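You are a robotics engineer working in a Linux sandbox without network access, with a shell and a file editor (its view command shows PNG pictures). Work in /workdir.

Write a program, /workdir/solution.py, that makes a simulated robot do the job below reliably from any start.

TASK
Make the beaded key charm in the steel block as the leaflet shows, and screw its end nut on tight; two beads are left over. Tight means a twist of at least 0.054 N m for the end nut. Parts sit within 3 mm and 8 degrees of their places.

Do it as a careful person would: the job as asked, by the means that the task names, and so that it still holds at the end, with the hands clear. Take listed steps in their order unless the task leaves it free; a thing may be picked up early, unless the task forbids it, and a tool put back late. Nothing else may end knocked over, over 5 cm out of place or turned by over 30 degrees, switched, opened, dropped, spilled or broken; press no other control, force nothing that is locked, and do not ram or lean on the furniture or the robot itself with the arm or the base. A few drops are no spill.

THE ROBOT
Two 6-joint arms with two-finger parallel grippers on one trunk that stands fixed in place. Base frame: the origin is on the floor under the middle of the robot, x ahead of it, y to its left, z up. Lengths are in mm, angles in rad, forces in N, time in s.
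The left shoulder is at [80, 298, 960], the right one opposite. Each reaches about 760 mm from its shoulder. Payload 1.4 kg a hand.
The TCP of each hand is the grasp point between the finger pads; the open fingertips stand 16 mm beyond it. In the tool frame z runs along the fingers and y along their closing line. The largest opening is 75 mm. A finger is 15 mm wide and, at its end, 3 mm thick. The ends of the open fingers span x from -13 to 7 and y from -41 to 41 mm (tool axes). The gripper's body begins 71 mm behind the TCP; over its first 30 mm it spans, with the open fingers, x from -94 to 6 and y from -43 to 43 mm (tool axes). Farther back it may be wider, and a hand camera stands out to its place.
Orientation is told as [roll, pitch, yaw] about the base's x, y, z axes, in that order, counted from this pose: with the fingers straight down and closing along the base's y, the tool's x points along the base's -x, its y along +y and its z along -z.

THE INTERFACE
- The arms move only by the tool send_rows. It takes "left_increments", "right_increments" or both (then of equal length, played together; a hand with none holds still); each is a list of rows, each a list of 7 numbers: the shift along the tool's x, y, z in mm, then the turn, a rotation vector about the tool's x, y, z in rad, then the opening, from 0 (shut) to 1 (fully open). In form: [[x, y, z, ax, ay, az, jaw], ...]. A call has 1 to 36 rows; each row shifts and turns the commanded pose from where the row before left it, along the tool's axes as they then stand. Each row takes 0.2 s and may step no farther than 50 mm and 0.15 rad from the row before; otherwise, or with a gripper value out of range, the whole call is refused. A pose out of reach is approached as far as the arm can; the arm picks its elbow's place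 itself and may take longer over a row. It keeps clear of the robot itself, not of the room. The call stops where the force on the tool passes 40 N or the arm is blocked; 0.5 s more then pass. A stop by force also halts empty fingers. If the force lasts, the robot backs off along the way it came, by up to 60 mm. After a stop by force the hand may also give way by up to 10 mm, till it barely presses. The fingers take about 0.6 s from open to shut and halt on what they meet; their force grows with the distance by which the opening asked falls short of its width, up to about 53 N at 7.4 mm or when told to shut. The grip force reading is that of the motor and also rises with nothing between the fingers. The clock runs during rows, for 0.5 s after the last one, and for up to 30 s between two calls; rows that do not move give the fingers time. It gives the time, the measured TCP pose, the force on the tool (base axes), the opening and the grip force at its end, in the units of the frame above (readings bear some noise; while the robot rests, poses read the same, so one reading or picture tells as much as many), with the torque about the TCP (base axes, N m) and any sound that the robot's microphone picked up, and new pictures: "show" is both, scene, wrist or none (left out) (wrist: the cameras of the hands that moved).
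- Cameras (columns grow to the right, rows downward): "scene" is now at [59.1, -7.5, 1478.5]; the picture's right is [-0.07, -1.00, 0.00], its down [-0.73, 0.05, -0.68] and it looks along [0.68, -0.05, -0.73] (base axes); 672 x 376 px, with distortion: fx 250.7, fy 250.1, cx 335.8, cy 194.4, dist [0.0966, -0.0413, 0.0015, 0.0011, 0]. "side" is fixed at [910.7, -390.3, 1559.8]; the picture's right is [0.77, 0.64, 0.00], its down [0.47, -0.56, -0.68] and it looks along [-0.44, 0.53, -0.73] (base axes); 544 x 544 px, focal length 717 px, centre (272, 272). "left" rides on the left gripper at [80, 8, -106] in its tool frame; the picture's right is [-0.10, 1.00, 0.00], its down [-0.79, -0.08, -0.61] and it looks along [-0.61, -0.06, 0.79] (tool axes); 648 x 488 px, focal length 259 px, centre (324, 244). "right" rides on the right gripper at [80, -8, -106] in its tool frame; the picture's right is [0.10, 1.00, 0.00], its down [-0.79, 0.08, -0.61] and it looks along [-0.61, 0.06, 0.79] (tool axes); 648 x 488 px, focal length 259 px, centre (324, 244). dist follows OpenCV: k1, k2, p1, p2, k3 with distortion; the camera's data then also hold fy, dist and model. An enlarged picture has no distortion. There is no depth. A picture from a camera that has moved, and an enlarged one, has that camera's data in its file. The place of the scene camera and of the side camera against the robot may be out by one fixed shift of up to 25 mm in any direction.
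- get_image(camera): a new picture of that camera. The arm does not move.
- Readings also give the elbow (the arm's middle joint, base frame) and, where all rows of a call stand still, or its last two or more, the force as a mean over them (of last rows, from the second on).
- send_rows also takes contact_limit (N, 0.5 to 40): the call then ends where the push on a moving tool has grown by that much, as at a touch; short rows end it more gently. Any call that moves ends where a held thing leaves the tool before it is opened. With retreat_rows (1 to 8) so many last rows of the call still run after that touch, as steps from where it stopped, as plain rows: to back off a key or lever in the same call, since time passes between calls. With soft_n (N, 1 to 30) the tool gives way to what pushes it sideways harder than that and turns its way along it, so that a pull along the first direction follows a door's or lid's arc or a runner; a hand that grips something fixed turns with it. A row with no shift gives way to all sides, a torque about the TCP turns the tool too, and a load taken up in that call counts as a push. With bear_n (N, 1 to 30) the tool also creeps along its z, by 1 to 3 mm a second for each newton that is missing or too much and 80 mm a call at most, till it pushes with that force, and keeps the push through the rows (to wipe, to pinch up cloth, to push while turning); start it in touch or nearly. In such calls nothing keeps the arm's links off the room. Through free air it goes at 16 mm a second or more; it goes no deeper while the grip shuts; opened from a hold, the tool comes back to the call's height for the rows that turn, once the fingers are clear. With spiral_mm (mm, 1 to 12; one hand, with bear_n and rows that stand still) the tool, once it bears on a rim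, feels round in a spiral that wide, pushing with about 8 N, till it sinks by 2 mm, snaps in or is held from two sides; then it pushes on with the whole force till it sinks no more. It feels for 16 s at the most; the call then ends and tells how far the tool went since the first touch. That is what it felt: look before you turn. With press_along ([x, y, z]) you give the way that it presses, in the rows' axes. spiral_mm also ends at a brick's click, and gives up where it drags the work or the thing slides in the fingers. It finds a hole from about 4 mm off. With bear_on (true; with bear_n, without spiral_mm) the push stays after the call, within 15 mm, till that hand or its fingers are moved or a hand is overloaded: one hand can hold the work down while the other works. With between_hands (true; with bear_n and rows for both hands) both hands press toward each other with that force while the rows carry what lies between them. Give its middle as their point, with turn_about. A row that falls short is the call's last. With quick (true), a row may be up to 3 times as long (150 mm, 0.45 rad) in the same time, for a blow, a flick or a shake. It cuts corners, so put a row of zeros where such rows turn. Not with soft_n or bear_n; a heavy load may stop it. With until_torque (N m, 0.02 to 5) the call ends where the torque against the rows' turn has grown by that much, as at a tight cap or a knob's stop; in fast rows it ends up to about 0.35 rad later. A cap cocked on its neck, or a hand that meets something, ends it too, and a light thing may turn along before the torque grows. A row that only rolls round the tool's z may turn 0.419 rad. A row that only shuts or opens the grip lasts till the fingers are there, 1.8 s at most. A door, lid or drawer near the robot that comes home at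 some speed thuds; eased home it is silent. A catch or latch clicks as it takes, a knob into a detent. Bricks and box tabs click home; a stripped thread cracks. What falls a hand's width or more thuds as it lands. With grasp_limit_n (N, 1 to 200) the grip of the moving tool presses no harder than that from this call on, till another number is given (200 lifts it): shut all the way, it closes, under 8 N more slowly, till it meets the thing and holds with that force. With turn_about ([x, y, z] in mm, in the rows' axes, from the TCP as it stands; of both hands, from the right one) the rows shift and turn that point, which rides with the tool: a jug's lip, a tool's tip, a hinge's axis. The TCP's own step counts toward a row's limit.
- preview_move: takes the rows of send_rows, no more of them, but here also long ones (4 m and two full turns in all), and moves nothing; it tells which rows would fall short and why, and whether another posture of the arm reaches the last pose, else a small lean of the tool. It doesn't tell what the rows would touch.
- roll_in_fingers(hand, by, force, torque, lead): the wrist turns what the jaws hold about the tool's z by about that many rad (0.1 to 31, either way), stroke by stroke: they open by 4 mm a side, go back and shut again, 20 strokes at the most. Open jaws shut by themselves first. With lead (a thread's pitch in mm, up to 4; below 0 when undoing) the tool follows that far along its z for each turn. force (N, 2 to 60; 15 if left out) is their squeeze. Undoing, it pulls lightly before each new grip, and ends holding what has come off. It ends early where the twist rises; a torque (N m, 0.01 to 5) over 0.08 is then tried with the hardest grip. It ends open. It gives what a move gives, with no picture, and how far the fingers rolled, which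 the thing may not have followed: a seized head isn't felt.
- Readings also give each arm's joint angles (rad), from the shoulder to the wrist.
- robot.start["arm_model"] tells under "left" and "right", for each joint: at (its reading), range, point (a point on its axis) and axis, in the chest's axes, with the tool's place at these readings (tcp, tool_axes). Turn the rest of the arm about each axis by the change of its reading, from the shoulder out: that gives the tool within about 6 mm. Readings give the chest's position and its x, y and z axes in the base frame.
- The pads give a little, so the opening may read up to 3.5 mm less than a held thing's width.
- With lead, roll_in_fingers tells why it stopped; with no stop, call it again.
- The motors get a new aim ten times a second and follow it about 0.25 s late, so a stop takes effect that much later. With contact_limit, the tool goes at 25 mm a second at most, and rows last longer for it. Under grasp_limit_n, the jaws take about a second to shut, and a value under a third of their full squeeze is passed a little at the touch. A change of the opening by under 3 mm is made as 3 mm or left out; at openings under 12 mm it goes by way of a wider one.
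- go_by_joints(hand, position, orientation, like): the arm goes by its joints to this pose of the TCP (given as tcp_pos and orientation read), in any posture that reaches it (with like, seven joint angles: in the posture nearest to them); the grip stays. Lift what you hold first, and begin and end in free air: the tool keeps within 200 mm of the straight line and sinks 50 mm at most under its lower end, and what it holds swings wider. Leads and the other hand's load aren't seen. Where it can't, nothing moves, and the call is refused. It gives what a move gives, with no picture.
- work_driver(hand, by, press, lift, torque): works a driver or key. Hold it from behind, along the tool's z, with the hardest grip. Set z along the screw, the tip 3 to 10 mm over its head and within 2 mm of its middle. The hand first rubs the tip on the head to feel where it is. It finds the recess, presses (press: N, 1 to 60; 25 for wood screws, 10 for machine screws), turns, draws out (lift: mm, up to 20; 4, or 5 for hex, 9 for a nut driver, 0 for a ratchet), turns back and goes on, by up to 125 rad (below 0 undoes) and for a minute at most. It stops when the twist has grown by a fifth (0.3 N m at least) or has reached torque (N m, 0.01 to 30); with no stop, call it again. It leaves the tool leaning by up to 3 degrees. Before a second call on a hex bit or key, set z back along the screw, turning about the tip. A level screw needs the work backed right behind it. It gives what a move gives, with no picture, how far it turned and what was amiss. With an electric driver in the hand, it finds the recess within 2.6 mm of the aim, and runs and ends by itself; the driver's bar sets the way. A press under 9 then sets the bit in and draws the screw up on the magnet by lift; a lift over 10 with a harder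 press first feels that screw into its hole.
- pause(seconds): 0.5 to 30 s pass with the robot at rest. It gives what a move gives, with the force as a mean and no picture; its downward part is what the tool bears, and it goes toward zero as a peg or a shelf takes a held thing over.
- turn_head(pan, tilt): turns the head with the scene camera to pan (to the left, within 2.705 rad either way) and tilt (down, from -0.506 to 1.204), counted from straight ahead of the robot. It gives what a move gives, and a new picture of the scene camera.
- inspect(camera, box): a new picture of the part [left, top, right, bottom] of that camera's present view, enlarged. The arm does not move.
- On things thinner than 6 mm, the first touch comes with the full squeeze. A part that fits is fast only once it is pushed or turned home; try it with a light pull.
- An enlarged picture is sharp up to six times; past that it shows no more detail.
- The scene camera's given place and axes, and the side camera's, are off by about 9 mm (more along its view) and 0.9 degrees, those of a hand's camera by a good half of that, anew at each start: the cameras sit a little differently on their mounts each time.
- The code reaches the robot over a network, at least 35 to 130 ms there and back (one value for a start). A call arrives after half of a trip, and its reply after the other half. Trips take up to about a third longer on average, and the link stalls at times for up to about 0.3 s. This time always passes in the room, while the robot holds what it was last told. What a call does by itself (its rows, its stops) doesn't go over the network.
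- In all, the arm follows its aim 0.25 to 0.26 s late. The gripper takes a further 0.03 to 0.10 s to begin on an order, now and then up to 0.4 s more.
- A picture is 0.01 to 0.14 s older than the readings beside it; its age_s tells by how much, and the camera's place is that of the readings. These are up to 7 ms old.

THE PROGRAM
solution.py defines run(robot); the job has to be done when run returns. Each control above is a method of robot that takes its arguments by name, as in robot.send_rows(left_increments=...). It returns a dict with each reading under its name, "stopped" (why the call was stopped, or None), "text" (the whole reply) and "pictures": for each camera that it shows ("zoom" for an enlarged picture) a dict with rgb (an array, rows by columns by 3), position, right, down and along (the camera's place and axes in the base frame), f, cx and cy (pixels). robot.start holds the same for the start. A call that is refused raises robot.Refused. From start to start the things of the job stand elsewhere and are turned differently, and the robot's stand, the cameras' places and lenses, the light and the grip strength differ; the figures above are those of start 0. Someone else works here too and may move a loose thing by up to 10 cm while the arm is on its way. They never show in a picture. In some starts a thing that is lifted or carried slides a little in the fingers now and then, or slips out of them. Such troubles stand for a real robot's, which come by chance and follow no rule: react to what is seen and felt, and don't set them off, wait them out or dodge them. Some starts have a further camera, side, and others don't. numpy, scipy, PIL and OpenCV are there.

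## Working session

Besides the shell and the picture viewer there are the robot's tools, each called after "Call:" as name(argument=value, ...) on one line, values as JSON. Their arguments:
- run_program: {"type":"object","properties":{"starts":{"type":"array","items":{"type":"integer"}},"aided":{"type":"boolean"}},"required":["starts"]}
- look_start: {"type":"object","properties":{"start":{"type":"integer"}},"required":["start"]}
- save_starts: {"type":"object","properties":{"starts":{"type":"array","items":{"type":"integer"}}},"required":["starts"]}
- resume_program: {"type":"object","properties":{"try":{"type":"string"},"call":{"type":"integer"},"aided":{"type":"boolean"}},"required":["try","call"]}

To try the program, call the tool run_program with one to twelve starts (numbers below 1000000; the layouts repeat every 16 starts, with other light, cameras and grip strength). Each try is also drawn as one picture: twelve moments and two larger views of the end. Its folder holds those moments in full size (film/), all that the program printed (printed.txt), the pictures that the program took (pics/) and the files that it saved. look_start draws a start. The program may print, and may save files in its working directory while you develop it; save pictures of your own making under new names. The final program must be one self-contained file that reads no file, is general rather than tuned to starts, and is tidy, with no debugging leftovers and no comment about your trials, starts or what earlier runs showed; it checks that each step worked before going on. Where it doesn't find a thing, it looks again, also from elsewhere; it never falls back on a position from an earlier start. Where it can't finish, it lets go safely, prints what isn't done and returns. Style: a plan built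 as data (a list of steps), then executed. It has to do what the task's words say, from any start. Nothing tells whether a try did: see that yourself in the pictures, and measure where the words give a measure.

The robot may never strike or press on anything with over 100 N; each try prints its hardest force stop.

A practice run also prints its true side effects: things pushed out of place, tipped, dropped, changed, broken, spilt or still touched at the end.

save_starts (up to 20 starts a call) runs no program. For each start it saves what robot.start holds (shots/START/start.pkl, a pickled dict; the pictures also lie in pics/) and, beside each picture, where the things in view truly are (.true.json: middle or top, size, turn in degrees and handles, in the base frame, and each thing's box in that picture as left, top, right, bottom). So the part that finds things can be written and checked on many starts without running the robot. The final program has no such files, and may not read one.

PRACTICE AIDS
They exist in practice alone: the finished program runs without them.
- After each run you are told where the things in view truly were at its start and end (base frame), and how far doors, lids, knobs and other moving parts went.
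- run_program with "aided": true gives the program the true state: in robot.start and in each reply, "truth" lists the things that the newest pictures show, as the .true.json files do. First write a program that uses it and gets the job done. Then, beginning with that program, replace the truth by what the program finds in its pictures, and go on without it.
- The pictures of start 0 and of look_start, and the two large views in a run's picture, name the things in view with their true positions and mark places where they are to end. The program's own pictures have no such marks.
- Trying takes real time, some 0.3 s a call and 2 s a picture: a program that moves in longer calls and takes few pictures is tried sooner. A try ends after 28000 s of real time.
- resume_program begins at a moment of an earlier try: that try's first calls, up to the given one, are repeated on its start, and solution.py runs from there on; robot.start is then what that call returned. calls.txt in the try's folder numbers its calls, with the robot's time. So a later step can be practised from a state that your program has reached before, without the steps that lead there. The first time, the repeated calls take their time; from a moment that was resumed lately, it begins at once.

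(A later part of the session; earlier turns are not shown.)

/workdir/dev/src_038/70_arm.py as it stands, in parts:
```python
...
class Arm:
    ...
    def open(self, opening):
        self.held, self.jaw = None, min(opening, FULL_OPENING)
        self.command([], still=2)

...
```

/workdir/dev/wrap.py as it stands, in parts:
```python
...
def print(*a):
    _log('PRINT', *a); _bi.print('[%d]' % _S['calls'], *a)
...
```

```bash
cd /workdir && sed -n 271,520p src/90_job.py
```

```text
        tilts = np.arange(-20, 21, 5) if kind is BAR else np.arange(-30, 31, 10) if kind is NUT else np.arange(-60, 61, 15)
        spins = np.arange(-84, 90, 7) if kind is BAR else np.arange(0, 60, 15) if kind.faceted else [0]
        tilt, spin = grid(rad(tilts), rad(spins))
        guesses = load.turned(turn(tilt[:, None] * arm.tool.R[:, 1]), arm.tool.at(HOLD)) @ Pose(np.zeros(3), about(2, spin))
        reaches = [(reach, reach) if kind is BAR else (1.5, 7), (reach, reach)]
        seen = observe(views, BAR_FOOT if kind is BAR else kind.shape, guesses, reaches, 0.08, 3)
        if seen.quality.mean() < 0.25 or seen.quality.min() < 0.1:
            raise Trouble(f'the {kind.name} is not made out from both hands')
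        centre, axes = fuse(seen.poses.p, seen.sights, [3, 6], [0.2, 2]), seen.poses.R[0]
        if kind.rounded:
            change = swing(load.z, axes[:, 2])
            axes = turn(turn_of(change) * np.clip(norm(turn_of(change)) / rad(24), 0, 1)) @ load.R
        arm.held.pose = arm.tool.inverse() @ Pose(centre, axes)
        return seen, seen.poses.p - centre

    def find_target(self, view, target, offset, reach, hidden):
        """Where a view, which shows things shifted by offset, has the slot or the rod's tip; this may be hidden in a part."""
        room = self.room
        ribbed = room.stack and not hidden and ROD - room.filled > 25
        shape = room.rod_top() if room.stack else OPEN_SLOT
        axes = swing(UP, unit(target - room.seat.p)) if hidden else room.seat.R
        for tip in find_thread(view, target + offset, reach) if ribbed else [target + offset]:
            seen = observe([view], shape, Pose(tip[None], axes), 1 if ribbed else reach, 0.025, 1)
            right = unit(np.cross(seen.sights[0], UP))
            if seen.quality[0] > 0.2:
                return tip + right * dot(seen.poses.p[0] - tip, right) if ribbed else seen.poses.p[0]
        raise Trouble(f'the {"rod" if room.stack else "slot"} is not made out from both hands')

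    def compare(self, arm, target, reach, hidden=False):
        """Measures the held part against the slot or the rod's tip, from both hands; gives where that target is."""
        points = np.concatenate([around(arm.load.p, 14 + reach), around(target, 10 + reach), around(target - 30 * UP, 14)])
        views = [arm.photo(points), arm.other.photo(points)]
        seen, offsets = self.find_held(arm, views, max(reach, 6))
        views = [view.without([pose.place(arm.held.kind.points)], 0.5) for view, pose in zip(views, seen.poses)]
        found = np.array([self.find_target(view, target, offset, reach, hidden) for view, offset in zip(views, offsets)])
        place, heights = triangulate(found - offsets, unit(found - [view.pose.p for view in views]))
        if np.ptp(heights) > reach / 2 and not hidden:
            raise Trouble(f'the hands do not agree on the place for the {arm.held.kind.name}')
        return np.r_[place, heights.mean()]

    def bring(self, arm):
        """Takes the held part to over its place, and the other hand to where its camera sees both. Gives that place."""
        kind, observer = arm.held.kind, arm.other
        tools, costs = deliveries(arm, kind, arm.held.pose[None])
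        over = tools[0, costs[0].argmin()]
        if (over @ arm.held.pose).z[2] < 0:
            arm.held.pose = arm.held.pose @ FLIP
        self.offered = True
        arm.travel(over)
        if kind.slack:
            arm.shift((self.find_slide(arm) - kind.slack) * UP)
        target = self.room.seat.p + ROD * UP * (kind is not BAR)
        angle, slope = (80, 33) if kind is BAR else (138, 14)
        observer.travel(viewpoint(observer, target, unit(target - arm.camera.p), angle, slope, observer.q))
        return target

    def line_up(self, arm, target, reach):
        """Holds the part just over its place. Gives that place, the tool's pose as the part enters it, and the way in."""
        kind, seat = arm.held.kind, self.room.seat
        for _ in range(8):
            try:
                target, reach = self.compare(arm, target, reach), NEAR
            except Trouble:
                if reach == FAR:
                    raise
                arm.shift(8 * UP)
                reach = FAR
                continue
            way = -UP if kind is BAR else unit(seat.p - target)
            axes = swing(arm.load.z, -way) @ arm.load.R
            if kind is BAR:
                axes = seat.R @ about(2, np.pi * (dot(axes[:, 0], seat.R[:, 0]) < 0))
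            entry = Pose(target - low_end(kind) * way, axes) @ arm.held.pose.inverse()
            off, askew = entry.p - arm.tool.p, norm(turn_of(entry.R @ arm.tool.R.T))
            if askew > rad(40):
                raise Trouble(f'the {kind.name} lies wrongly in the fingers')
            if norm(np.cross(off, way)) < 3 and dot(off, way) < 14 and askew < rad(4):
                return target, entry, way
            arm.settle(entry.moved(-9 * way), 1.8)
        raise Trouble(f'the {kind.name} cannot be lined up')

    def insert(self, kind, push):
        """Takes a part and lines it up until push, which tells whether it has gone in, succeeds. Gives the arm."""
        arm = self.take(kind)
        target = self.bring(arm)
        for reach in (FAR, NEAR, NEAR):
            target, entry, way = self.line_up(arm, target, reach)
            if push(arm, entry, way):
                return arm
            arm.move(entry.moved(-9 * way), pace=0.4)
        raise Trouble(f'the {kind.name} does not go in its place')

    def on_rod(self, arm, entry, way):
        """Looks whether the rod runs into the held part, which has gone from its entry along the way."""
        tip = (entry @ arm.held.pose).p + low_end(arm.held.kind) * way
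        tip = tip + np.cross(way, np.cross(arm.load.p - tip, way))
        try:
            return norm(np.cross(self.compare(arm, tip, 3, hidden=True) - arm.load.p, way)) < 2.2
        except Trouble:
            return False

    def push_bar(self, arm, entry, way):
        home = entry.moved((TAB + 1) * way)
        left = arm.creep(home, way, 3.5, guided=TAB)
        for radius, twist in ((1.5, 2), (2.5, 4), (3, 7)):
            if left > 3.5:
                arm.circle(radius, twist)
                left = arm.creep(home, way, 3.5, guided=2 * TAB)
        return left <= 3.5

    def push_bead(self, arm, entry, way):
        """Slides a bead over the rod's tip and on, as far down as the fingers can follow."""
        room = self.room
        free = ROD - room.filled
        depths = np.arange(6, max(min(free - 4, 25), free - 25) + 0.1, 1)
        q = arm.calibration.joints(entry.moved(depths[:, None] * way))
        usable = joint_room(q) > 0.03
        usable[usable] = arm.clearance(q[usable], room.ground() + room.obstacles(), arm.opening + 16) > 1.5
        depth = depths[max(np.cumprod(usable).sum() - 1, 0)]
        first = min(depth, 11)
        if arm.creep(entry.moved(first * way), way, 3.5, guided=first) > 2.5 or not self.on_rod(arm, entry, way):
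            return False
        arm.creep(entry.moved(depth * way), way, 15, guided=depth)
        return True

    def push_nut(self, arm, entry, way):
        """Presses the nut on the rod's tip, where its thread takes. In doubt, a light pull shows if the beads follow it."""
        home, arm.held.caught = entry.moved(5 * way), True
        if arm.creep(home, way, 2.5, guided=5, press=4) <= 3.5 and self.on_rod(arm, entry, way):
            return True
        before = self.find_beads(arm.other)[1]
        held_back = arm.creep(arm.tool.moved(-6.5 * way), -way, 3, guided=7, press=14) > 3
        arm.held.caught = held_back or (self.find_beads(arm.other)[1].poses.p - before.poses.p)[0, 2] > 2.5
        if arm.held.caught:
            arm.creep(home, way, 2.5, guided=12, press=4)
        return arm.held.caught

    def seat_bar(self):
        self.insert(BAR, self.push_bar).release()

    def thread(self, kind):
        self.insert(kind, self.push_bead).release()

    def start_nut(self):
        arm = self.insert(NUT, self.push_nut)
        arm.other.park()
        self.turn_nut(arm, arm.load.p, FIRST_TURN)
        arm.release()

    def turn_nut(self, arm, nut, angle, **options):
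        start = arm.target
        angles = np.linspace(0, -angle, int(abs(angle) / 0.12) + 2)[1:]
        return arm.move(*[start.turned(about(2, a), nut) for a in angles], still=0, **options)

    def in_place(self, kind):
        """Looks whether a part has got to its place, and if so takes note of that."""
        if not self.offered or self.holder:
            return False
        pose = self.room.place_of(kind)
        guesses = pose @ Pose(np.zeros(3), about(2, rad(np.arange(0, 60, 15) if kind.faceted else [0])))
        for arm in sorted(self.arms, key=lambda arm: norm(arm.tool.p - pose.p)):
            if not arm.faces(pose.p):
                arm.travel(viewpoint(arm, pose.p, unit(pose.p - arm_base(arm.side)), 30, 25, arm.q))
            seen = observe([arm.photo(around(pose.p, 28))], SEATED_BAR if kind is BAR else kind.shape, guesses, 7, 0.03, 1)
            if seen.quality[0] > 0.25 and abs(seen.poses.p[0, 2] - pose.p[2]) < 4 and arm.sees_colour(kind, seen):
                self.room.stack.append(kind)
                self.offered = False
                for each in self.arms:
                    each.failures.clear()
                return True
        return False

    def find_beads(self, arm):
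        """A hand's view of the upper end of the rod, and how it shows the beads there."""
        tip = self.room.seat.moved(ROD * UP)
        view = arm.photo(around(tip.p - 3 * UP, 36))
        return view, observe([view], self.room.rod_top(), tip[None], 9, 0.02, 1)

    def find_nut(self, arm):
        """Where a hand's camera shows the nut, and how far the nut still has to sink."""
        room, pose = self.room, self.room.place_of(NUT)
        view, beads = self.find_beads(arm)
        nut = observe([view], NUT.shape, beads.poses.moved(NUT_ENDS * UP + THREAD_TURNS * PITCH / 2 * UP), 4, 0.03, 1)
        if min(*beads.quality, *nut.quality) < 0.2:
            room.stack.remove(NUT)
            self.offered = True
            raise Setback('the nut is not seen on the rod')
        rise = np.diff([sight[2] / norm(sight[:2]) for sight in (*beads.sights, *nut.sights)])[0]
        return nut.poses.p[0], rise * norm((pose.p - view.pose.p)[:2]) - NUT_ENDS

    def tighten(self):
        """Turns the nut stroke by stroke, until two strokes in a row are stopped by its twist, and sees that it is down."""
        place = self.room.place_of(NUT).p
        arm, start, angle = max(((arm, *stroke(arm, place)) for arm in self.arms), key=lambda option: option[2])
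        if angle < rad(30):
            raise Trouble('no hand can turn the nut')
        arm.other.park()
        arm.travel(start.moved(-40 * start.z), 32)
        nut, to_sink = self.find_nut(arm)
        start = start.moved(nut - place)
        turned, stops = 0.0, 0
        while stops < 2:
            if turned > 2 * np.pi * (THREAD_TURNS + 2):
                raise Trouble('the nut does not get tight')
            arm.settle(start.moved(-min(turned / (2 * np.pi) * PITCH, max(to_sink, 0)) * UP), 1.6)
            arm.close(NUT_GRIP)
            if abs(arm.opening - NUT.width) > 3.5:
                raise Trouble('the fingers missed the nut')
            before = arm.tool
            reply = self.turn_nut(arm, nut, angle, until_torque=TIGHT)
            done = -turn_of(arm.tool.R @ before.R.T)[2]
            turned += done
            stops = stops + 1 if reply['stopped'] else 0
            arm.open(32)
            self.turn_nut(arm, nut, -done)
        arm.move(start.moved(-40 * start.z))
        if self.find_nut(arm)[1] > 1.5:
            raise Trouble('the nut is not yet down')

    # ------------------------------------------------------------------ after trouble

    def clear_out(self):
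        """Takes the hands away from where they are, an empty one first; one that is hemmed in waits for the other."""
        for arm in sorted(self.arms, key=lambda arm: bool(arm.held)) * 2:
            if not arm.parked:
                with suppress(Trouble):
                    arm.back_off()
                    arm.park()

    def regroup(self):
        """Makes the next attempt begin with a new survey, and go about it from other poses."""
        for arm in self.arms:
            if arm.held:
                arm.held.mishaps += 1
            if not arm.parked:
                arm.failures.append(arm.tool)
        self.clear_out()
        if self.room.parts or self.room.stack:
            self.survey()

    def let_go(self):
        """Puts what is held back where it was taken, and takes the hands away."""
        self.clear_out()
        if self.holder:
            self.put_down(self.holder, self.holder.held.taken_at)
        self.park()
```

```bash
cd /workdir && for s in 204 206 207 209 210 212 214; do echo "== $s"; cat runs/038_start$s/printed.txt | head -20; done; cat tools/lg.sh; awk 'length>125 {print FILENAME": "FNR": "length}' src/*.py | wc -l; awk 'length>135 {print FILENAME": "FNR": "length}' src/*.py
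```

```text
== 204
[103] thread the round birch bead: the round birch bead is not where it was seen
[380] start the end nut: the right arm cannot reach there
[575] The charm is made and its nut is tight.
== 206
[210] thread the white disc bead: the fingers missed the white disc bead
[528] The charm is made and its nut is tight.
== 207
[165] thread the teal faceted bead: the hands do not agree on the place for the teal faceted bead
[521] The charm is made and its nut is tight.
== 209
[390] start the end nut: the end nut has slipped from the fingers
[581] The charm is made and its nut is tight.
== 210
[109] thread the round birch bead: the round birch bead is not where it was seen
[551] The charm is made and its nut is tight.
== 212
[78] thread the brass spacer bead: the fingers missed the brass spacer bead
[521] The charm is made and its nut is tight.
== 214
[228] thread the round red bead: the fingers missed the round red bead
[514] The charm is made and its nut is tight.
#!/bin/bash
# lg.sh dir from to [width]
awk -v a=$2 -v b=$3 '$1>=a && $1<=b' /workdir/runs/$1/log.txt | tr -s ' ' | sed 's/\[ /[/g; s/ \]/]/g; s/\. / /g; s/\.\]/]/g; s/<carry_out//; s/ F \[.*Mz/ Mz/' | cut -c1-${4:-150}
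14
```

```bash
cd /workdir && cat src/*.py > /tmp/full.py && python - <<'E'
import ast,re,collections
s=open('/tmp/full.py').read()
t=ast.parse(s)
names=collections.Counter(re.findall(r'[A-Za-z_][A-Za-z_0-9]*',s))
defs=set()
for n in ast.walk(t):
    if isinstance(n,(ast.FunctionDef,ast.ClassDef)): defs.add(n.name)
    if isinstance(n,ast.Name) and isinstance(n.ctx,ast.Store): defs.add(n.id)
    if isinstance(n,ast.Attribute) and isinstance(n.ctx,ast.Store): defs.add(n.attr)
    if isinstance(n,ast.alias): defs.add(n.asname or n.name)
print([d for d in defs if names[d]<2])
# unused locals / args
for f in ast.walk(t):
    if isinstance(f,ast.FunctionDef):
        st=set();ld=set()
        for n in ast.walk(f):
            if isinstance(n,ast.Name): (st if isinstance(n.ctx,ast.Store) else ld).add(n.id)
        args={a.arg for a in f.args.args}
        u=(st|args)-ld-{'_','self','cls'}
        if u: print(f.name,u)
# attrs stored but never loaded
sa=set();la=set()
for n in ast.walk(t):
    if isinstance(n,ast.Attribute): (sa if isinstance(n.ctx,ast.Store) else la).add(n.attr)
print(sa-la)
E
```

```text
['moment', 'on_table', '__matmul__', '__len__', '__post_init__']
{'moment'}
```

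```bash
cd /workdir && tools/lg.sh 038_start206 200 214 170; echo; tools/lg.sh 038_start212 68 82 170; echo;  tools/lg.sh 038_start214 218 232 170; grep -n "moment\|on_table" dev/wrap.py dev/lab.py
```

```text
 200 259 obs examine q [77 69] shift [-0.2 1.2 1.6] [0.9 2.4 0.7] z [0.1 0.1 100]
 200 259 colour white disc bead [1.3 0.6 13.5] misfit 0.8
 200 259 part white disc bead [511.1 159.4 751.2] tilt 0 
 200 259 grip left white disc bead cost 2.7 yl -98 45 hold [3.9 0 13.9] [-70.7 -0 -70.7] open 38 cpu 0.2
 201 260 l travel<pick_up<take 2 at [511.1 166.3 789.5] yl -98 45 lag [1 0.1 0.2] [-0 -0.5 0.2] o 38.8 0 Mz -0.01
 202 261 l settle<pick_up 1 at [510.5 166.5 778.5] yl -98 45 lag [1.5 -0.1 1.2] [-0 -0.4 -0.1] o 38.8 0 Mz -0.05
 203 262 l settle<pick_up 1 at [512.1 165.2 779.5] yl -98 45 lag [-0.1 1.2 0.3] [-0 0 0.1] o 38.8 0 Mz -0.03
 204 263 l creep<pick_up 1 at [512.3 166.8 774.7] yl -98 45 lag [-0.3 -0.4 -1] [0 0.3 -0.1] o 38.8 0 Mz -0.02
 205 264 l creep<pick_up 1 at [512 166.6 768.3] yl -98 45 lag [0 -0.3 -0.5] [0.1 0.1 -0] o 38.8 0 Mz 0.05
 206 264 l creep<pick_up 1 at [512.5 166.1 765.2] yl -98 45 lag [-0.5 0.3 -2] [0 0.2 0] o 38.8 0 Mz -0.01
 207 265 l creep<pick_up 1 at [512.4 166.8 762.3] yl -98 45 lag [-0.3 -0.4 -0.6] [0.1 -0.1 -0.1] o 38.8 0 Mz 0.00
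 208 268 l close<pick_up<take 0 at [512 165.8 761.7] yl -98 45 lag [0 0.5 0.1] [0.1 -0.1 0.1] o 0.5 0 Mz -0.02
 209 269 l open<pick_up<take 0 at [512.1 166 761.7] yl -98 45 lag [-0.1 0.3 0] [0.1 -0.1 0.1] o 37.5 0 Mz -0.01
 210 270 l pick_up<take 1 at [513.4 165.4 808.3] yl -98 45 lag [-1.4 0.9 0.5] [0.1 -0.2 0.2] o 37.5 0 Mz -0.01
 210 270 PRINT thread the white disc bead: the fingers missed the white disc bead
 211 275 l park<clear_out<regroup 18 at [236.1 440.4 1002.2] yl 0 0 lag [-1.1 -0.4 -2.2] [-0.1 0.1 0.1] o 37.5 0 Mz -0.05
 212 279 r park<clear_out<regroup 18 at [233.4 -440.5 999.1] yl 0 0 lag [1.6 0.5 0.9] [0.1 0.1 -0.3] o 38.5 0 Mz 0.06

 68 116 obs examine q [69 73] shift [0.1 -0.6 0.8] [0.6 -2.8 -1] z [0.4 -0.6 100]
 68 116 colour brass spacer bead [21.1 -59.5 -63.7] misfit 1.3
 68 116 part brass spacer bead [375.3 -247.1 743.8] tilt 0 
 68 116 grip right brass spacer bead cost 8.0 yl 40 -0 hold [-0 -0 14.5] [0 0 -100] open 29 cpu 0.9
 69 120 r travel<pick_up<take 9 at [376.1 -246.3 823.4] yl 40 0 lag [-0.8 -0.8 -0.1] [-0.1 0.3 -0.2] o 28.7 0 Mz 0.03
 70 120 obs examine q [71 74] shift [-0.1 -0.4 0.3] [-2 2.9 2.5] z [0.1 -0.5 100]
 70 120 colour brass spacer bead [19.8 -57.1 -71.3] misfit 1.4
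 70 120 part brass spacer bead [374.2 -243.3 743.6] tilt 0 
 70 120 grip right brass spacer bead cost 7.1 yl 38 -0 hold [-0 -0 14.5] [0 0 -100] open 29 cpu 0.4
 71 122 r travel<pick_up<take 2 at [374 -242.7 784.9] yl 38 -0 lag [0.2 -0.6 -0.8] [0 -0.3 0] o 28.7 0 Mz 0.03
 72 122 r settle<pick_up 1 at [374.1 -243.4 773.4] yl 38 -0 lag [0 0.1 0.7] [-0 -0.2 0.1] o 28.7 0 Mz -0.03
 73 123 r creep<pick_up 1 at [373.8 -243.4 768.1] yl 38 -0 lag [0.4 0.1 0] [-0 -0.2 0.1] o 28.7 0 Mz 0.02
 74 124 r creep<pick_up 1 at [374.7 -244 762.2] yl 38 -0 lag [-0.5 0.7 -0.1] [-0 -0.2 0.1] o 28.7 0 Mz -0.02
 75 125 r creep<pick_up 1 at [374 -242.7 758] yl 38 -0 lag [0.2 -0.6 -0.1] [-0 -0.2 0] o 28.7 0 Mz 0.06
 76 128 r close<pick_up<take 0 at [372.7 -243.5 755.9] yl 37 -0 lag [1.5 0.2 2] [0.2 0.1 0.1] o 0.0 16 Mz 0.02
 77 129 r open<pick_up<take 0 at [372.7 -243.4 755.9] yl 37 -0 lag [1.5 0.1 2] [0.2 0.1 0.2] o 29.0 0 Mz -0.02
 78 130 r pick_up<take 1 at [374.1 -242.8 802.1] yl 37 0 lag [0.1 -0.5 1] [-0 0.4 0.2] o 29.0 0 Mz 0.01
 78 130 PRINT thread the brass spacer bead: the fingers missed the brass spacer bead
 79 134 l park<clear_out<regroup 14 at [234.6 439.1 999.8] yl 0 0 lag [0.4 0.9 0.2] [-0.2 0 0.1] o 75.0 0 Mz 0.01
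 80 137 r park<clear_out<regroup 11 at [233.7 -439.9 998.8] yl -0 0 lag [1.3 -0.1 1.2] [0.1 0.4 -0.1] o 29.0 0 Mz -0.03

 218 278 obs examine q [76] shift [-1.1 0.9 1.4] z [-1.3 0.6 -100]
 218 278 colour round red bead [96.8 5.3 -87.5] misfit 0.2
 218 278 part round red bead [632.6 259.2 748.1] tilt 180 
 218 278 grip left round red bead cost 2.5 yl -7 45 hold [2.1 -0 12.1] [70.7 -0 70.7] open 32 cpu 0.0
 219 281 l travel<pick_up<take 9 at [625.6 260.3 822] yl -7 45 lag [-0 -0.3 1.2] [-0.2 -0.2 0.3] o 32.3 0 Mz -0.07
 220 281 obs examine q [76 71] shift [-0.9 0.8 1.3] [-0.9 -2 0.7] z [-1.3 0.6 -100]
 220 281 colour round red bead [83.8 2 -105] misfit 0.9
 220 281 part round red bead [633.1 256.9 747.9] tilt 180 
 220 281 grip left round red bead cost 2.4 yl -4 45 hold [2.1 -0 12.1] [70.7 -0 70.7] open 32 cpu 0.0
 221 283 l travel<pick_up<take 2 at [626.4 258 786] yl -4 45 lag [-0.4 -0.6 -2.1] [0.3 -0.2 0.1] o 32.3 0 Mz -0.03
 222 284 l settle<pick_up 1 at [625.7 257.8 774.5] yl -4 45 lag [0.4 -0.4 -0.6] [0.1 -0.1 0.2] o 32.3 0 Mz -0.02
 223 285 l creep<pick_up 1 at [627.3 258.2 770.3] yl -4 45 lag [-1.2 -0.8 -2.4] [0.2 0.3 -0.3] o 32.3 0 Mz -0.12
 224 286 l creep<pick_up 1 at [626.8 259.9 762.8] yl -4 45 lag [-0.8 -2.5 -0.8] [-0 0.1 0] o 32.3 0 Mz 0.01
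 225 287 l creep<pick_up 1 at [626.7 258.5 758.5] yl -4 45 lag [-0.6 -1.1 -1.4] [0 0.2 -0.3] o 32.3 0 Mz 0.12
 226 289 l close<pick_up<take 0 at [626.5 257.5 757.5] yl -4 45 lag [-0.4 -0.1 -0.3] [0.1 0.2 -0.3] o 0.0 2 Mz -0.01
 227 291 l open<pick_up<take 0 at [627.4 257.7 758.1] yl -4 45 lag [-1.4 -0.3 -1] [0.1 0.4 -0.3] o 32.0 0 Mz 0.00
 228 292 l pick_up<take 1 at [624.9 257.1 802.2] yl -4 45 lag [1.1 0.3 0.7] [-0.1 0.1 0] o 32.0 0 Mz 0.02
 228 292 PRINT thread the round red bead: the fingers missed the round red bead
 229 297 l park<clear_out<regroup 21 at [235.7 437.1 999.1] yl 0 0 lag [-0.7 2.9 0.9] [-0.3 0.3 -0.1] o 32.0 0 Mz 0.04
 230 301 r park<clear_out<regroup 17 at [236.2 -439.5 998.7] yl -0 -0 lag [-1.2 -0.5 1.3] [0.2 -0.1 -0.2] o 37.8 0 Mz 0.04
dev/wrap.py:80:             'o %.1f %.0f' % (arm.opening, arm.squeeze), *(['F', np.array(r[arm.side + '_force']), 'Mz %.2f' % arm.moment[2]] if r else []))
```

```bash
cd /workdir && tools/lg.sh 038_start207 155 170 200; echo; tools/lg.sh 038_start204 362 384 200
```

```text
 155 198 r settle<pick_up 1 at [371.2 -173.1 776.2] yl 118 23 lag [0.5 -0.1 0.4] [0.1 -0.2 -0.1] o 35.7 0 Mz 0.01
 156 199 r creep<pick_up 1 at [370.9 -173.5 770.1] yl 118 22 lag [0.8 0.3 0.5] [0.1 -0 0] o 35.7 0 Mz 0.04
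 157 199 r creep<pick_up 1 at [371.4 -173.1 764.4] yl 118 22 lag [0.3 -0 0.1] [0.1 -0 0] o 35.7 0 Mz -0.01
 158 200 r creep<pick_up 1 at [372.3 -173.1 761.1] yl 118 22 lag [-0.6 -0.1 -0.4] [0.1 -0 0] o 35.7 0 Mz 0.03
 159 202 r close<pick_up<take 0 at [372.2 -173.2 760.6] yl 118 23 lag [-0.5 0 0] [-0.2 -0.2 0] o 21.4 14 Mz 0.00
 160 203 r pick_up<take 2 at [371.8 -173.1 805.8] yl 118 23 lag [-0.2 -0.1 -0.3] [-0.1 -0 -0] o 21.4 14 Mz 0.00
 160 203 CHECKPOINT holding
 161 208 l park<travel<bring 17 at [236.2 440.3 1001.3] yl -0 0 lag [-1.2 -0.3 -1.3] [0.2 0.2 0.1] o 35.4 0 Mz 0.03
 162 211 r travel<bring<insert 13 at [466.1 -32.4 920.1] yl 67 23 lag [-0.8 -0.4 -2.8] [-0.3 -0 -0.3] o 21.4 14 Mz 0.07
 163 216 l travel<bring<insert 19 at [480.4 78.3 924.6] yl -100 67 lag [-0.3 -0.6 -1.7] [-0.1 -0 0.1] o 35.4 0 Mz 0.00
 165 216 obs find_held q [59 65] shift [-0.4 -1.2 2] [-3.4 -1.5 0.4] z [0.2 -1.2 100]
 165 216 threads 3
 165 216 obs find_target q [34] shift [0.3 0.6 0.6] z [0.3 -0.1 100]
 165 216 obs find_target q [45] shift [-0.1 0 -0.5] z [0.1 -0 100]
 165 216 heights [840.1 884]
 165 216 PRINT thread the teal faceted bead: the hands do not agree on the place for the teal faceted bead
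 166 221 l park<clear_out<regroup 19 at [236.4 440 999.6] yl -0 0 lag [-1.4 -0 0.4] [-0.1 0 0.1] o 35.4 0 Mz -0.05
 167 225 r park<clear_out<regroup 15 at [357.5 -439.3 878.5] yl -0 -0 lag [-0.5 -0.7 1.5] [0.1 -0.1 0.1] o 21.4 14 Mz 0.00

 362 429 obs examine q [53] shift [-2.5 -0.5 2.6] z [5.9 -1.3 99.8]
 362 429 colour end nut [2.3 -1.6 -27.5] misfit 0.5
 362 429 part end nut [568.4 -196.6 747.7] tilt 0 
 362 429 grip right end nut cost 2.2 yl -48 45 hold [2.1 0 12.1] [-70.7 -0 -70.7] open 29 cpu 0.1
 363 431 r travel<pick_up<take 7 at [563.6 -191.4 823.5] yl -48 45 lag [0.1 0.1 -0.7] [-0.1 0.1 0] o 28.2 0 Mz 0.01
 364 431 obs examine q [53 58] shift [-1.2 0.2 1.2] [-1.5 4.1 0.7] z [4.1 -2.6 99.9]
 364 431 colour end nut [1.4 -4.1 -44.6] misfit 0.9
 364 431 part end nut [569.3 -194.8 746.1] tilt 0 
 364 431 grip right end nut cost 2.5 yl -47 45 hold [3.2 0 13.2] [-70.7 -0 -70.7] open 29 cpu 0.1
 365 433 r travel<pick_up<take 2 at [565.7 -189 785.7] yl -47 45 lag [-1.3 -0.6 -2] [-0.1 -0.2 0.2] o 28.2 0 Mz 0.04
 366 433 r settle<pick_up 1 at [565.2 -189.2 775.1] yl -47 45 lag [-0.7 -0.4 -1.4] [0.1 0 -0.3] o 28.2 0 Mz 0.06
 367 434 r creep<pick_up 1 at [565.8 -191.6 768.1] yl -47 45 lag [-1.3 2 -0.4] [-0 0.3 0.1] o 28.2 0 Mz -0.06
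 368 435 r creep<pick_up 1 at [564.8 -188.1 762.7] yl -47 45 lag [-0.4 -1.5 -1] [-0 0.1 -0] o 28.2 0 Mz 0.02
 369 436 r creep<pick_up 1 at [563.9 -190.5 757.6] yl -47 45 lag [0.5 0.9 -0.9] [-0 -0 0] o 28.2 0 Mz 0.01
 370 438 r close<pick_up<take 0 at [565 -190.4 757.5] yl -47 45 lag [-0.6 0.8 -0.8] [-0.1 0.2 0.1] o 14.4 15 Mz 0.01
 371 439 r pick_up<take 2 at [565.3 -189.6 802.3] yl -47 45 lag [-0.8 0 0.4] [0.1 -0.3 0] o 14.4 14 Mz -0.01
 371 439 CHECKPOINT holding
 372 443 l park<travel<bring 15 at [235.6 439.6 1002.2] yl -0 0 lag [-0.6 0.4 -2.2] [0.1 0.1 0.1] o 31.0 0 Mz 0.00
 373 448 r travel<bring<insert 21 at [504.8 60.4 916.6] yl 71 45 lag [0.2 2.1 0.3] [0.3 -0.2 0.6] o 14.4 15 Mz -0.03
 374 452 l travel<bring<insert 17 at [499.2 160.6 946.1] yl -90 52 lag [0.8 0.6 1.6] [-0.1 0.2 0.2] o 31.0 0 Mz 0.00
 376 452 obs find_held q [49 44] shift [0.2 1 1.7] [0.1 0.9 1.4] z [0.1 -8.1 99.7]
 376 452 obs find_target q [59] shift [-0.9 0 1.2] z [-2.5 -1.4 100]
 376 452 obs find_target q [55] shift [-0.6 0.2 1.1] z [-1.4 -1.6 100]
 376 452 heights [881.7 882.4]
 376 452 hold [1.8 0.2 11.9] [-69.6 -0.2 -71.8] target [-0.6 1.3 114] load [0.6 -2.5 24.8] yaw 29.4 apart 141
 377 453 r settle<line_up 1 at [504.4 63.6 911.1] yl 72 44 lag [-0.4 -0.3 -2.8] [-0.1 0.3 -0] o 14.4 14 Mz 0.00
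 378 454 r settle<line_up 1 at [503.9 63 908.9] yl 72 44 lag [0.1 0.3 -0.5] [-0.1 -0.1 -0.1] o 14.4 15 Mz -0.01
 380 454 obs find_held q [46 26] shift [0.3 1.9 -0.4] [-0.9 -0.5 -0.9] z [-9.2 -27.3 95.8]
 380 454 obs find_target q [60] shift [-0.4 -2.2 0.2] z [-2.3 -1.1 100]
 380 454 obs find_target q [55] shift [0.9 0.8 0.5] z [-1.3 -1.5 100]
 380 454 heights [880.7 882.9]
 380 454 hold [1.1 0.3 12.9] [-52.7 -0.5 -85] target [0.3 3.3 113.8] load [-0.8 -0.9 17] yaw 30.1 apart 142
 380 454 PRINT start the end nut: the right arm cannot reach there
 381 458 l park<clear_out<regroup 17 at [235.4 440.4 1000.4] yl -0 -0 lag [-0.4 -0.4 -0.4] [0.3 -0.1 -0] o 31.0 0 Mz 0.01
 382 460 r shift<back_off 1 at [502.1 62 926] yl 71 43 lag [1.9 1.4 7.4] [0.5 -0.7 -0] o 14.4 14 Mz 0.01
 383 464 r park<clear_out<regroup 16 at [397.9 -407.1 877.4] yl 0 0 lag [-1.1 0.4 2.6] [-0.3 0.1 0.2] o 14.4 15 Mz 0.04
```

```bash
cd /workdir && grep -h "part white" runs/038_start206/log.txt | cut -c1-100; echo; grep -h "part brass" runs/038_start212/log.txt | cut -c1-100| head -8; echo; grep -h "part round red" runs/038_start214/log.txt | cut -c1-100; echo; grep -h "part round birch" runs/038_start204/log.txt | cut -c1-100;  grep -h "birch" runs/038_start204/log.txt | head -5 | cut -c1-160; echo; grep -h "birch" runs/038_start210/log.txt | head -12 | cut -c1-160; ls runs/038_start206
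```

```text
 198   256   part white disc bead [510.7 158.9 751.6] tilt 0 
 200   259   part white disc bead [511.1 159.4 751.2] tilt 0 
 221   290   part white disc bead [514.8 227.7 751.9] tilt 0 
 223   293   part white disc bead [514.3 227.9 752.1] tilt 0 

  66   113   part brass spacer bead [ 374.6 -244.7  745.1] tilt 0 
  68   116   part brass spacer bead [ 375.3 -247.1  743.8] tilt 0 
  70   120   part brass spacer bead [ 374.2 -243.3  743.6] tilt 0 
  89   146   part brass spacer bead [ 352.8 -168.9  745.1] tilt 0 
  91   150   part brass spacer bead [ 350.5 -168.4  744.2] tilt 0 
 304   387   part brass spacer bead [517.6 189.1 745.2] tilt 0 
 306   390   part brass spacer bead [517.7 186.9 746.4] tilt 0 

 216   276   part round red bead [632.3 259.1 748.2] tilt 0 
 218   278   part round red bead [632.6 259.2 748.1] tilt 180 
 220   281   part round red bead [633.1 256.9 747.9] tilt 180 
 239   309   part round red bead [560.6 255.4 748.2] tilt 0 
 241   312   part round red bead [561.5 254.2 748.2] tilt 180 
 243   315   part round red bead [561.6 254.1 748.9] tilt 180 

  99   137   part round birch bead [465.1 242.6 755.5] tilt 0 
 101   140   part round birch bead [464.1 241.8 755.2] tilt 180 
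 114   159   part round birch bead [526.4 234.5 755.3] tilt 0 
 116   163   part round birch bead [526.2 235.5 755.4] tilt 180 
 118   165   part round birch bead [524.7 235.8 757. ] tilt 180 
  31    47   survey [('charm', 524, -73, 762, 0), ('brass', 412, -174, 748, 90), ('birch', 464, 241, 755, 0), ('teal ', 404, -97, 750, 90), ('white', 481, 168, 
  97   134 STEP thread the round birch bead cpu 21
  97   134 CHECKPOINT thread the round birch bead
  99   137   colour round birch bead [ 15.5 -25.2 -38.2] misfit 0.7
  99   137   part round birch bead [465.1 242.6 755.5] tilt 0 

  31    53   survey [('charm', 577, -117, 762, 0), ('brass', 565, 208, 751, 0), ('birch', 469, 227, 755, 0), ('teal ', 462, -129, 751, 48), ('white', 508, 176, 
 103   149 STEP thread the round birch bead cpu 19
 103   149 CHECKPOINT thread the round birch bead
 105   152   colour round birch bead [ 14.5 -27.2 -34.7] misfit 0.6
 105   152   part round birch bead [470.9 228.5 755.4] tilt 0 
 105   152   grip left round birch bead cost 1.6 yl 62 45 hold [ 1.1  0.  11.1] [70.7  0.  70.7] open 34 cpu 0.2
 107   157   colour round birch bead [ 17.  -29.1 -41.4] misfit 0.8
 107   157   part round birch bead [468.6 229.8 755.3] tilt 180 
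 107   157   grip left round birch bead cost 1.7 yl 64 45 hold [ 1.1  0.  11.1] [70.7  0.  70.7] open 34 cpu 0.1
 109   160 PRINT thread the round birch bead: the round birch bead is not where it was seen
 118   169   survey [('birch', 548, 214, 755, 0), ('teal ', 462, -129, 750, 48), ('white', 508, 177, 752, 0), ('red b', 597, 268, 748, 0), ('walnu', 472, 256, 7
 118   169 STEP thread the round birch bead cpu 24
calls.txt
cp_0.pkl
cp_104.pkl
cp_117.pkl
cp_144.pkl
cp_173.pkl
cp_196.pkl
cp_219.pkl
cp_231.pkl
cp_24.pkl
cp_253.pkl
cp_266.pkl
cp_288.pkl
cp_299.pkl
cp_31.pkl
cp_319.pkl
cp_332.pkl
cp_350.pkl
cp_367.pkl
cp_389.pkl
cp_43.pkl
cp_527.pkl
cp_68.pkl
cp_79.pkl
film
film.png
head
log.txt
moves.pkl
obs
pics
printed.txt
solution.py
```

```bash
cd /workdir && awk 'length>120 {print FILENAME": "FNR": "length": "$0}' src/*.py; sed -n 70,85p dev/wrap.py; cat tools/sub.py
```

```text
src/20_vision.py: 131: 122:         return Edges(*(np.concatenate([getattr(e, name) for e in many]) for name in ('ends', 'weight', 'sided', 'faces')))
src/20_vision.py: 307: 130:     """Finds a shape, turned alike in all views, within reach mm of one of the guessed poses (one reach, or two for each view)."""
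src/30_things.py: 30: 126:     rings = [ring(r, z, sides) for r, z in ((flat, -height / 2), (radius, -band / 2), (radius, band / 2), (flat, height / 2))]
src/30_things.py: 36: 121:     return Shape([lathe(radius * np.stack([np.cos(angles), np.sin(angles)], 1))], [hole(end, height) for end in (1, -1)])
src/30_things.py: 42: 122:                      for yaw in np.linspace(0, 2 * np.pi, max(1, round(360 / step * np.sin(rad(tilt)))), endpoint=False)])
src/30_things.py: 114: 122:     return Shape([np.concatenate(tab), np.concatenate(collar), rod(COLLAR, length)], corners + eye + creases(collar, 0.6))
src/40_survey.py: 15: 121:     x, (found,) = fit([(view, shape)], lambda x: [slid(start, x).moved(x[3] * sight)], (5, 5, 0.1, 40), (5, 4, 2.5, 1.5))
src/40_survey.py: 59: 125:     red, green, blue = np.log((np.median(sample(view.rgb, view.project(place) + np.stack([u, v], 1)), 0) + 10) / (grey + 10))
src/40_survey.py: 70: 123:     """How evenly the picture, at a pixel to the mm, brightens toward each pixel: near 1 on a shiny ball, 0.5 on a line."""
src/40_survey.py: 77: 122:     return -sum(cv2.filter2D(slope[..., k], -1, way * weight) for k, way in enumerate((u, v))) / (weight * distance).sum()
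src/40_survey.py: 107: 127:     """The likeliest places for the rod's tip within reach mm of a guess, from the ribs of its thread over the smooth shaft."""
src/40_survey.py: 121: 132:         return cv2.warpAffine(cv2.blur(image, (int(width * across) | 1, int((bottom - top) * along) | 1)), shift, image.shape[::-1])
src/40_survey.py: 123: 128:     score = (mean(ribs, 0, 3.6, -5.5, 0) - mean(ribs, 0, 3, 0, 8) + (mean(ribs, 0, 3.6, -1.5, 0) - mean(ribs, 0, 3, 0, 1.5)) / 2
src/40_survey.py: 137: 121:     inside, outside = (view.project(poses.place(ring(*rim, 16))) for rim in ((radius - 0.5, z), (radius + 0.5, z - 0.4)))
src/40_survey.py: 143: 123:     """The pose of the bar if it is in the stand, which is on one of the boards, toward one end or the other; else None."""
src/40_survey.py: 157: 122:     """The rough pose of a bar that lies on the table in one view and did not in an earlier one; None if there is none."""
src/50_calibration.py: 5: 121: FINGER_OUTLINE = np.array([(-32.1, 38.3, -19.7), (-17.9, 38, -0.3), (-5.7, 38.3, 16), (6.1, 38.3, 16), (6.1, 40.2, 15.9),
src/50_calibration.py: 7: 121: OPEN_FINGERS = Shape([], [Edges.along((FINGER_OUTLINE * [1, s, 1])[::s], unit(EYE[0] - UP), 1.0, True) for s in (1, -1)])
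src/50_calibration.py: 18: 122:     x, (found,) = fit([(view, OPEN_FINGERS)], lambda x: [start.nudged(x)], (4, 4, 4, 0.003, 0.001, 0.003), (4, 3, 2, 1.5))
src/50_calibration.py: 50: 123:     tries = [fit_landmarks(view, landmarks, (7, 5, 3, 2, 1.5), poses[k] @ Pose(-block.p)) for k in np.argsort(-scores)[:5]]
src/50_calibration.py: 78: 122:             found.append(np.concatenate([m.misses(m.view.pose @ back @ pose) for m, (_, pose) in zip(s.matches, placed)]))
src/60_room.py: 38: 124:     a, b = np.abs(dx * np.cos(angle) + dy * np.sin(angle)) - length, np.abs(dy * np.cos(angle) - dx * np.sin(angle)) - width
src/60_room.py: 151: 122:         """Where on the last line of sight a part lies, by its size (good to doubt mm), the other views and the ground."""
src/60_room.py: 168: 123:         return np.median(np.concatenate([sample(view.rgb, view.project(points))[view.shows(points)] for view in views]), 0)
src/60_room.py: 204: 124:             solids.append(self.leaflet.place(np.array([(0, 210, 0), (0, -210, 0), (90, 210, 290), (90, -210, 290)], float)))
src/70_arm.py: 200: 125:         """Frees a hand that is close to something: what it holds is lifted, clear of the rod; else the fingers draw back."""
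src/70_arm.py: 222: 131:             return np.minimum(self.clearance(q, prisms, opening, self.held), self.distance_to_other(q, opening, self.held) - berth)
src/70_arm.py: 240: 124:             needed = np.minimum(16, np.min([room - 1.5 + 0.15 * np.maximum(norm(tips - p) - 35, 0) for p, room in ends], 0))
src/70_arm.py: 294: 126:         return kind is BAR or colour_misfit(kind, colour) < min(3, *(colour_misfit(k, colour) for k in CHARM + LEFT_OVER)) + 2
src/80_plan.py: 17: 125:     """What speaks against a pose of the tool: joints near their limits, a low camera, and earlier trouble in such a pose."""
src/80_plan.py: 57: 135:     return [(across, pose.p, 2 * norm(kind.points[:, :2]).max(), 0), (level @ about(2, spin) @ about(0, flip), pose.p, kind.height, 1)]
src/80_plan.py: 139: 124:     return grips(arm, Part(kind, laid(arm.room, kind, spot, lying(yaw, spin, tilt))), direct_only=True)[3].min(initial=12.0)
src/80_plan.py: 162: 123:         cost = reach_cost(arm, tools) + reach_cost(arm, tools.moved(50 * UP)) + (drop / 3) ** 2 + ((tilt - rest) / 17) ** 2
src/80_plan.py: 167: 124:             if cost[k] < best[which[k]] and arm.clearance(arm.calibration.joints(tools[k]), obstacles, kind.width + 12) > 6:
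src/80_plan.py: 225: 129:             cost = (reach_cost(arm, tools.moved(50 * UP)) + reach_cost(arm, tools.moved(push)) + way[0] - min(space[-1], 30) / 10
src/80_plan.py: 252: 132:                 and (not arm.other.held or arm.distance_to_other(q[k], arm.jaw) > 35 and (cdist(line, theirs) - radii).min() > 13)):
src/90_job.py: 7: 124: FAR_TILES = [(x, y, 0) for x, side in ((75, 530), (-100, 530), (220, 300), (-235, 135), (-235, 400)) for y in (side, -side)]
src/90_job.py: 63: 129:         fitted = {arm.side: Calibration(arm.side, find_eye([p for side, _, p in shots if side == arm.side], arm.calibration.eye))
src/90_job.py: 92: 124:         spots = distinct([spot for view, grey in looks for spot in round_spots(view.without(room.backdrop(), 2), grey, room)
src/90_job.py: 96: 127:         taken = [ball[:3] for part in room.parts for ball in part.balls()] + ([room.stand.p] if room.stand is not None else [])
src/90_job.py: 115: 127:         guesses = [Pose(pose.at(48 * UP), lying(*grid(np.degrees(heading(pose.z)) + end + np.arange(-2, 3), (0, 45, 90, 135))))
src/90_job.py: 141: 122:             turns = (pose.R @ swing(UP, directions(2.5, 10))[:, None] @ about(2, rad([0, 45, 90, 135]))).reshape(-1, 3, 3)
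src/90_job.py: 271: 123:         tilts = np.arange(-20, 21, 5) if kind is BAR else np.arange(-30, 31, 10) if kind is NUT else np.arange(-60, 61, 15)
src/90_job.py: 274: 124:         guesses = load.turned(turn(tilt[:, None] * arm.tool.R[:, 1]), arm.tool.at(HOLD)) @ Pose(np.zeros(3), about(2, spin))
src/90_job.py: 287: 126:         """Where a view, which shows things shifted by offset, has the slot or the rod's tip; this may be hidden in a part."""
src/90_job.py: 301: 123:         points = np.concatenate([around(arm.load.p, 14 + reach), around(target, 10 + reach), around(target - 30 * UP, 14)])
src/90_job.py: 305: 121:         found = np.array([self.find_target(view, target, offset, reach, hidden) for view, offset in zip(views, offsets)])
src/90_job.py: 328: 122:         """Holds the part just over its place. Gives that place, the tool's pose as the part enters it, and the way in."""
src/90_job.py: 397: 124:         """Presses the nut on the rod's tip, where its thread takes. In doubt, a light pull shows if the beads follow it."""
src/90_job.py: 434: 123:             seen = observe([arm.photo(around(pose.p, 28))], SEATED_BAR if kind is BAR else kind.shape, guesses, 7, 0.03, 1)
src/90_job.py: 462: 124:         """Turns the nut stroke by stroke, until two strokes in a row are stopped by its twist, and sees that it is down."""
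    r = None; q0 = arm.q
    if arm.held and 'travel' in names and len(path) > 3 and _DROPS.get(arm.held.kind.name.replace('round ', '')[:3], 0) > 0:
        _DROPS[arm.held.kind.name.replace('round ', '')[:3]] -= 1; n = max(1, int(len(path) * min(_RNG.uniform(0, 1.3), 1)))
        _command(arm, path[:n], still=0); _log('INJECTED DROP at', arm.load.p, n, len(path))
        arm.robot.send_rows(**{arm.side + '_increments': [[0] * 6 + [(arm.opening + 14) / 75]] * 4}); path = path[n - 1:]
    try:
        r = _command(arm, path, *a, **k); return r
    finally:
        _pk.dump((arm.side, names, q0, np.array(path), joints_for(arm.side, arm.sent), arm.q, bool(r and not r['stopped']), bool(arm.held), r and r[arm.side + '_joint angles']), open('moves.pkl', 'ab'))
        _log('   ', arm.side[0], '<'.join(n for n in names if n != 'move'), len(path), 'at', arm.tool.p, 'yl %.0f %.0f' % (np.degrees(heading(arm.tool.z - arm.tool.R[:, 0])), lean_of(arm.tool)), 'lag', arm.target.p - arm.tool.p, np.degrees(turn_of(arm.target.R @ arm.tool.R.T)),
             'o %.1f %.0f' % (arm.opening, arm.squeeze), *(['F', np.array(r[arm.side + '_force']), 'Mz %.2f' % arm.moment[2]] if r else []))
Arm.command = _cmd
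def _truth(name, near):
    T = [t for t in _S['truth'] if t['name'] == name]
    if T:
        t = min(T, key=lambda t: norm(np.array(t['centre']) - near)); return 'TRUE %s tilt %s yaw %s' % (np.array(t['centre']) - near, t['tilt'], t['yaw'])
def sub(f,a,b,n=1):
    import glob
    f=glob.glob('/workdir/src/%s*'%f)[0] if f[0].isdigit() else f
    s=open(f).read(); assert s.count(a)==n,(f,a,s.count(a)); open(f,'w').write(s.replace(a,b))
def between(f,a,b,new):
    import glob
    f=glob.glob('/workdir/src/%s*'%f)[0] if f[0].isdigit() else f
    s=open(f).read(); assert s.count(a)==1,(f,a,s.count(a)); i=s.index(a); j=s.index(b,i+1) if b else len(s); open(f,'w').write(s[:i]+new+s[j:])
```

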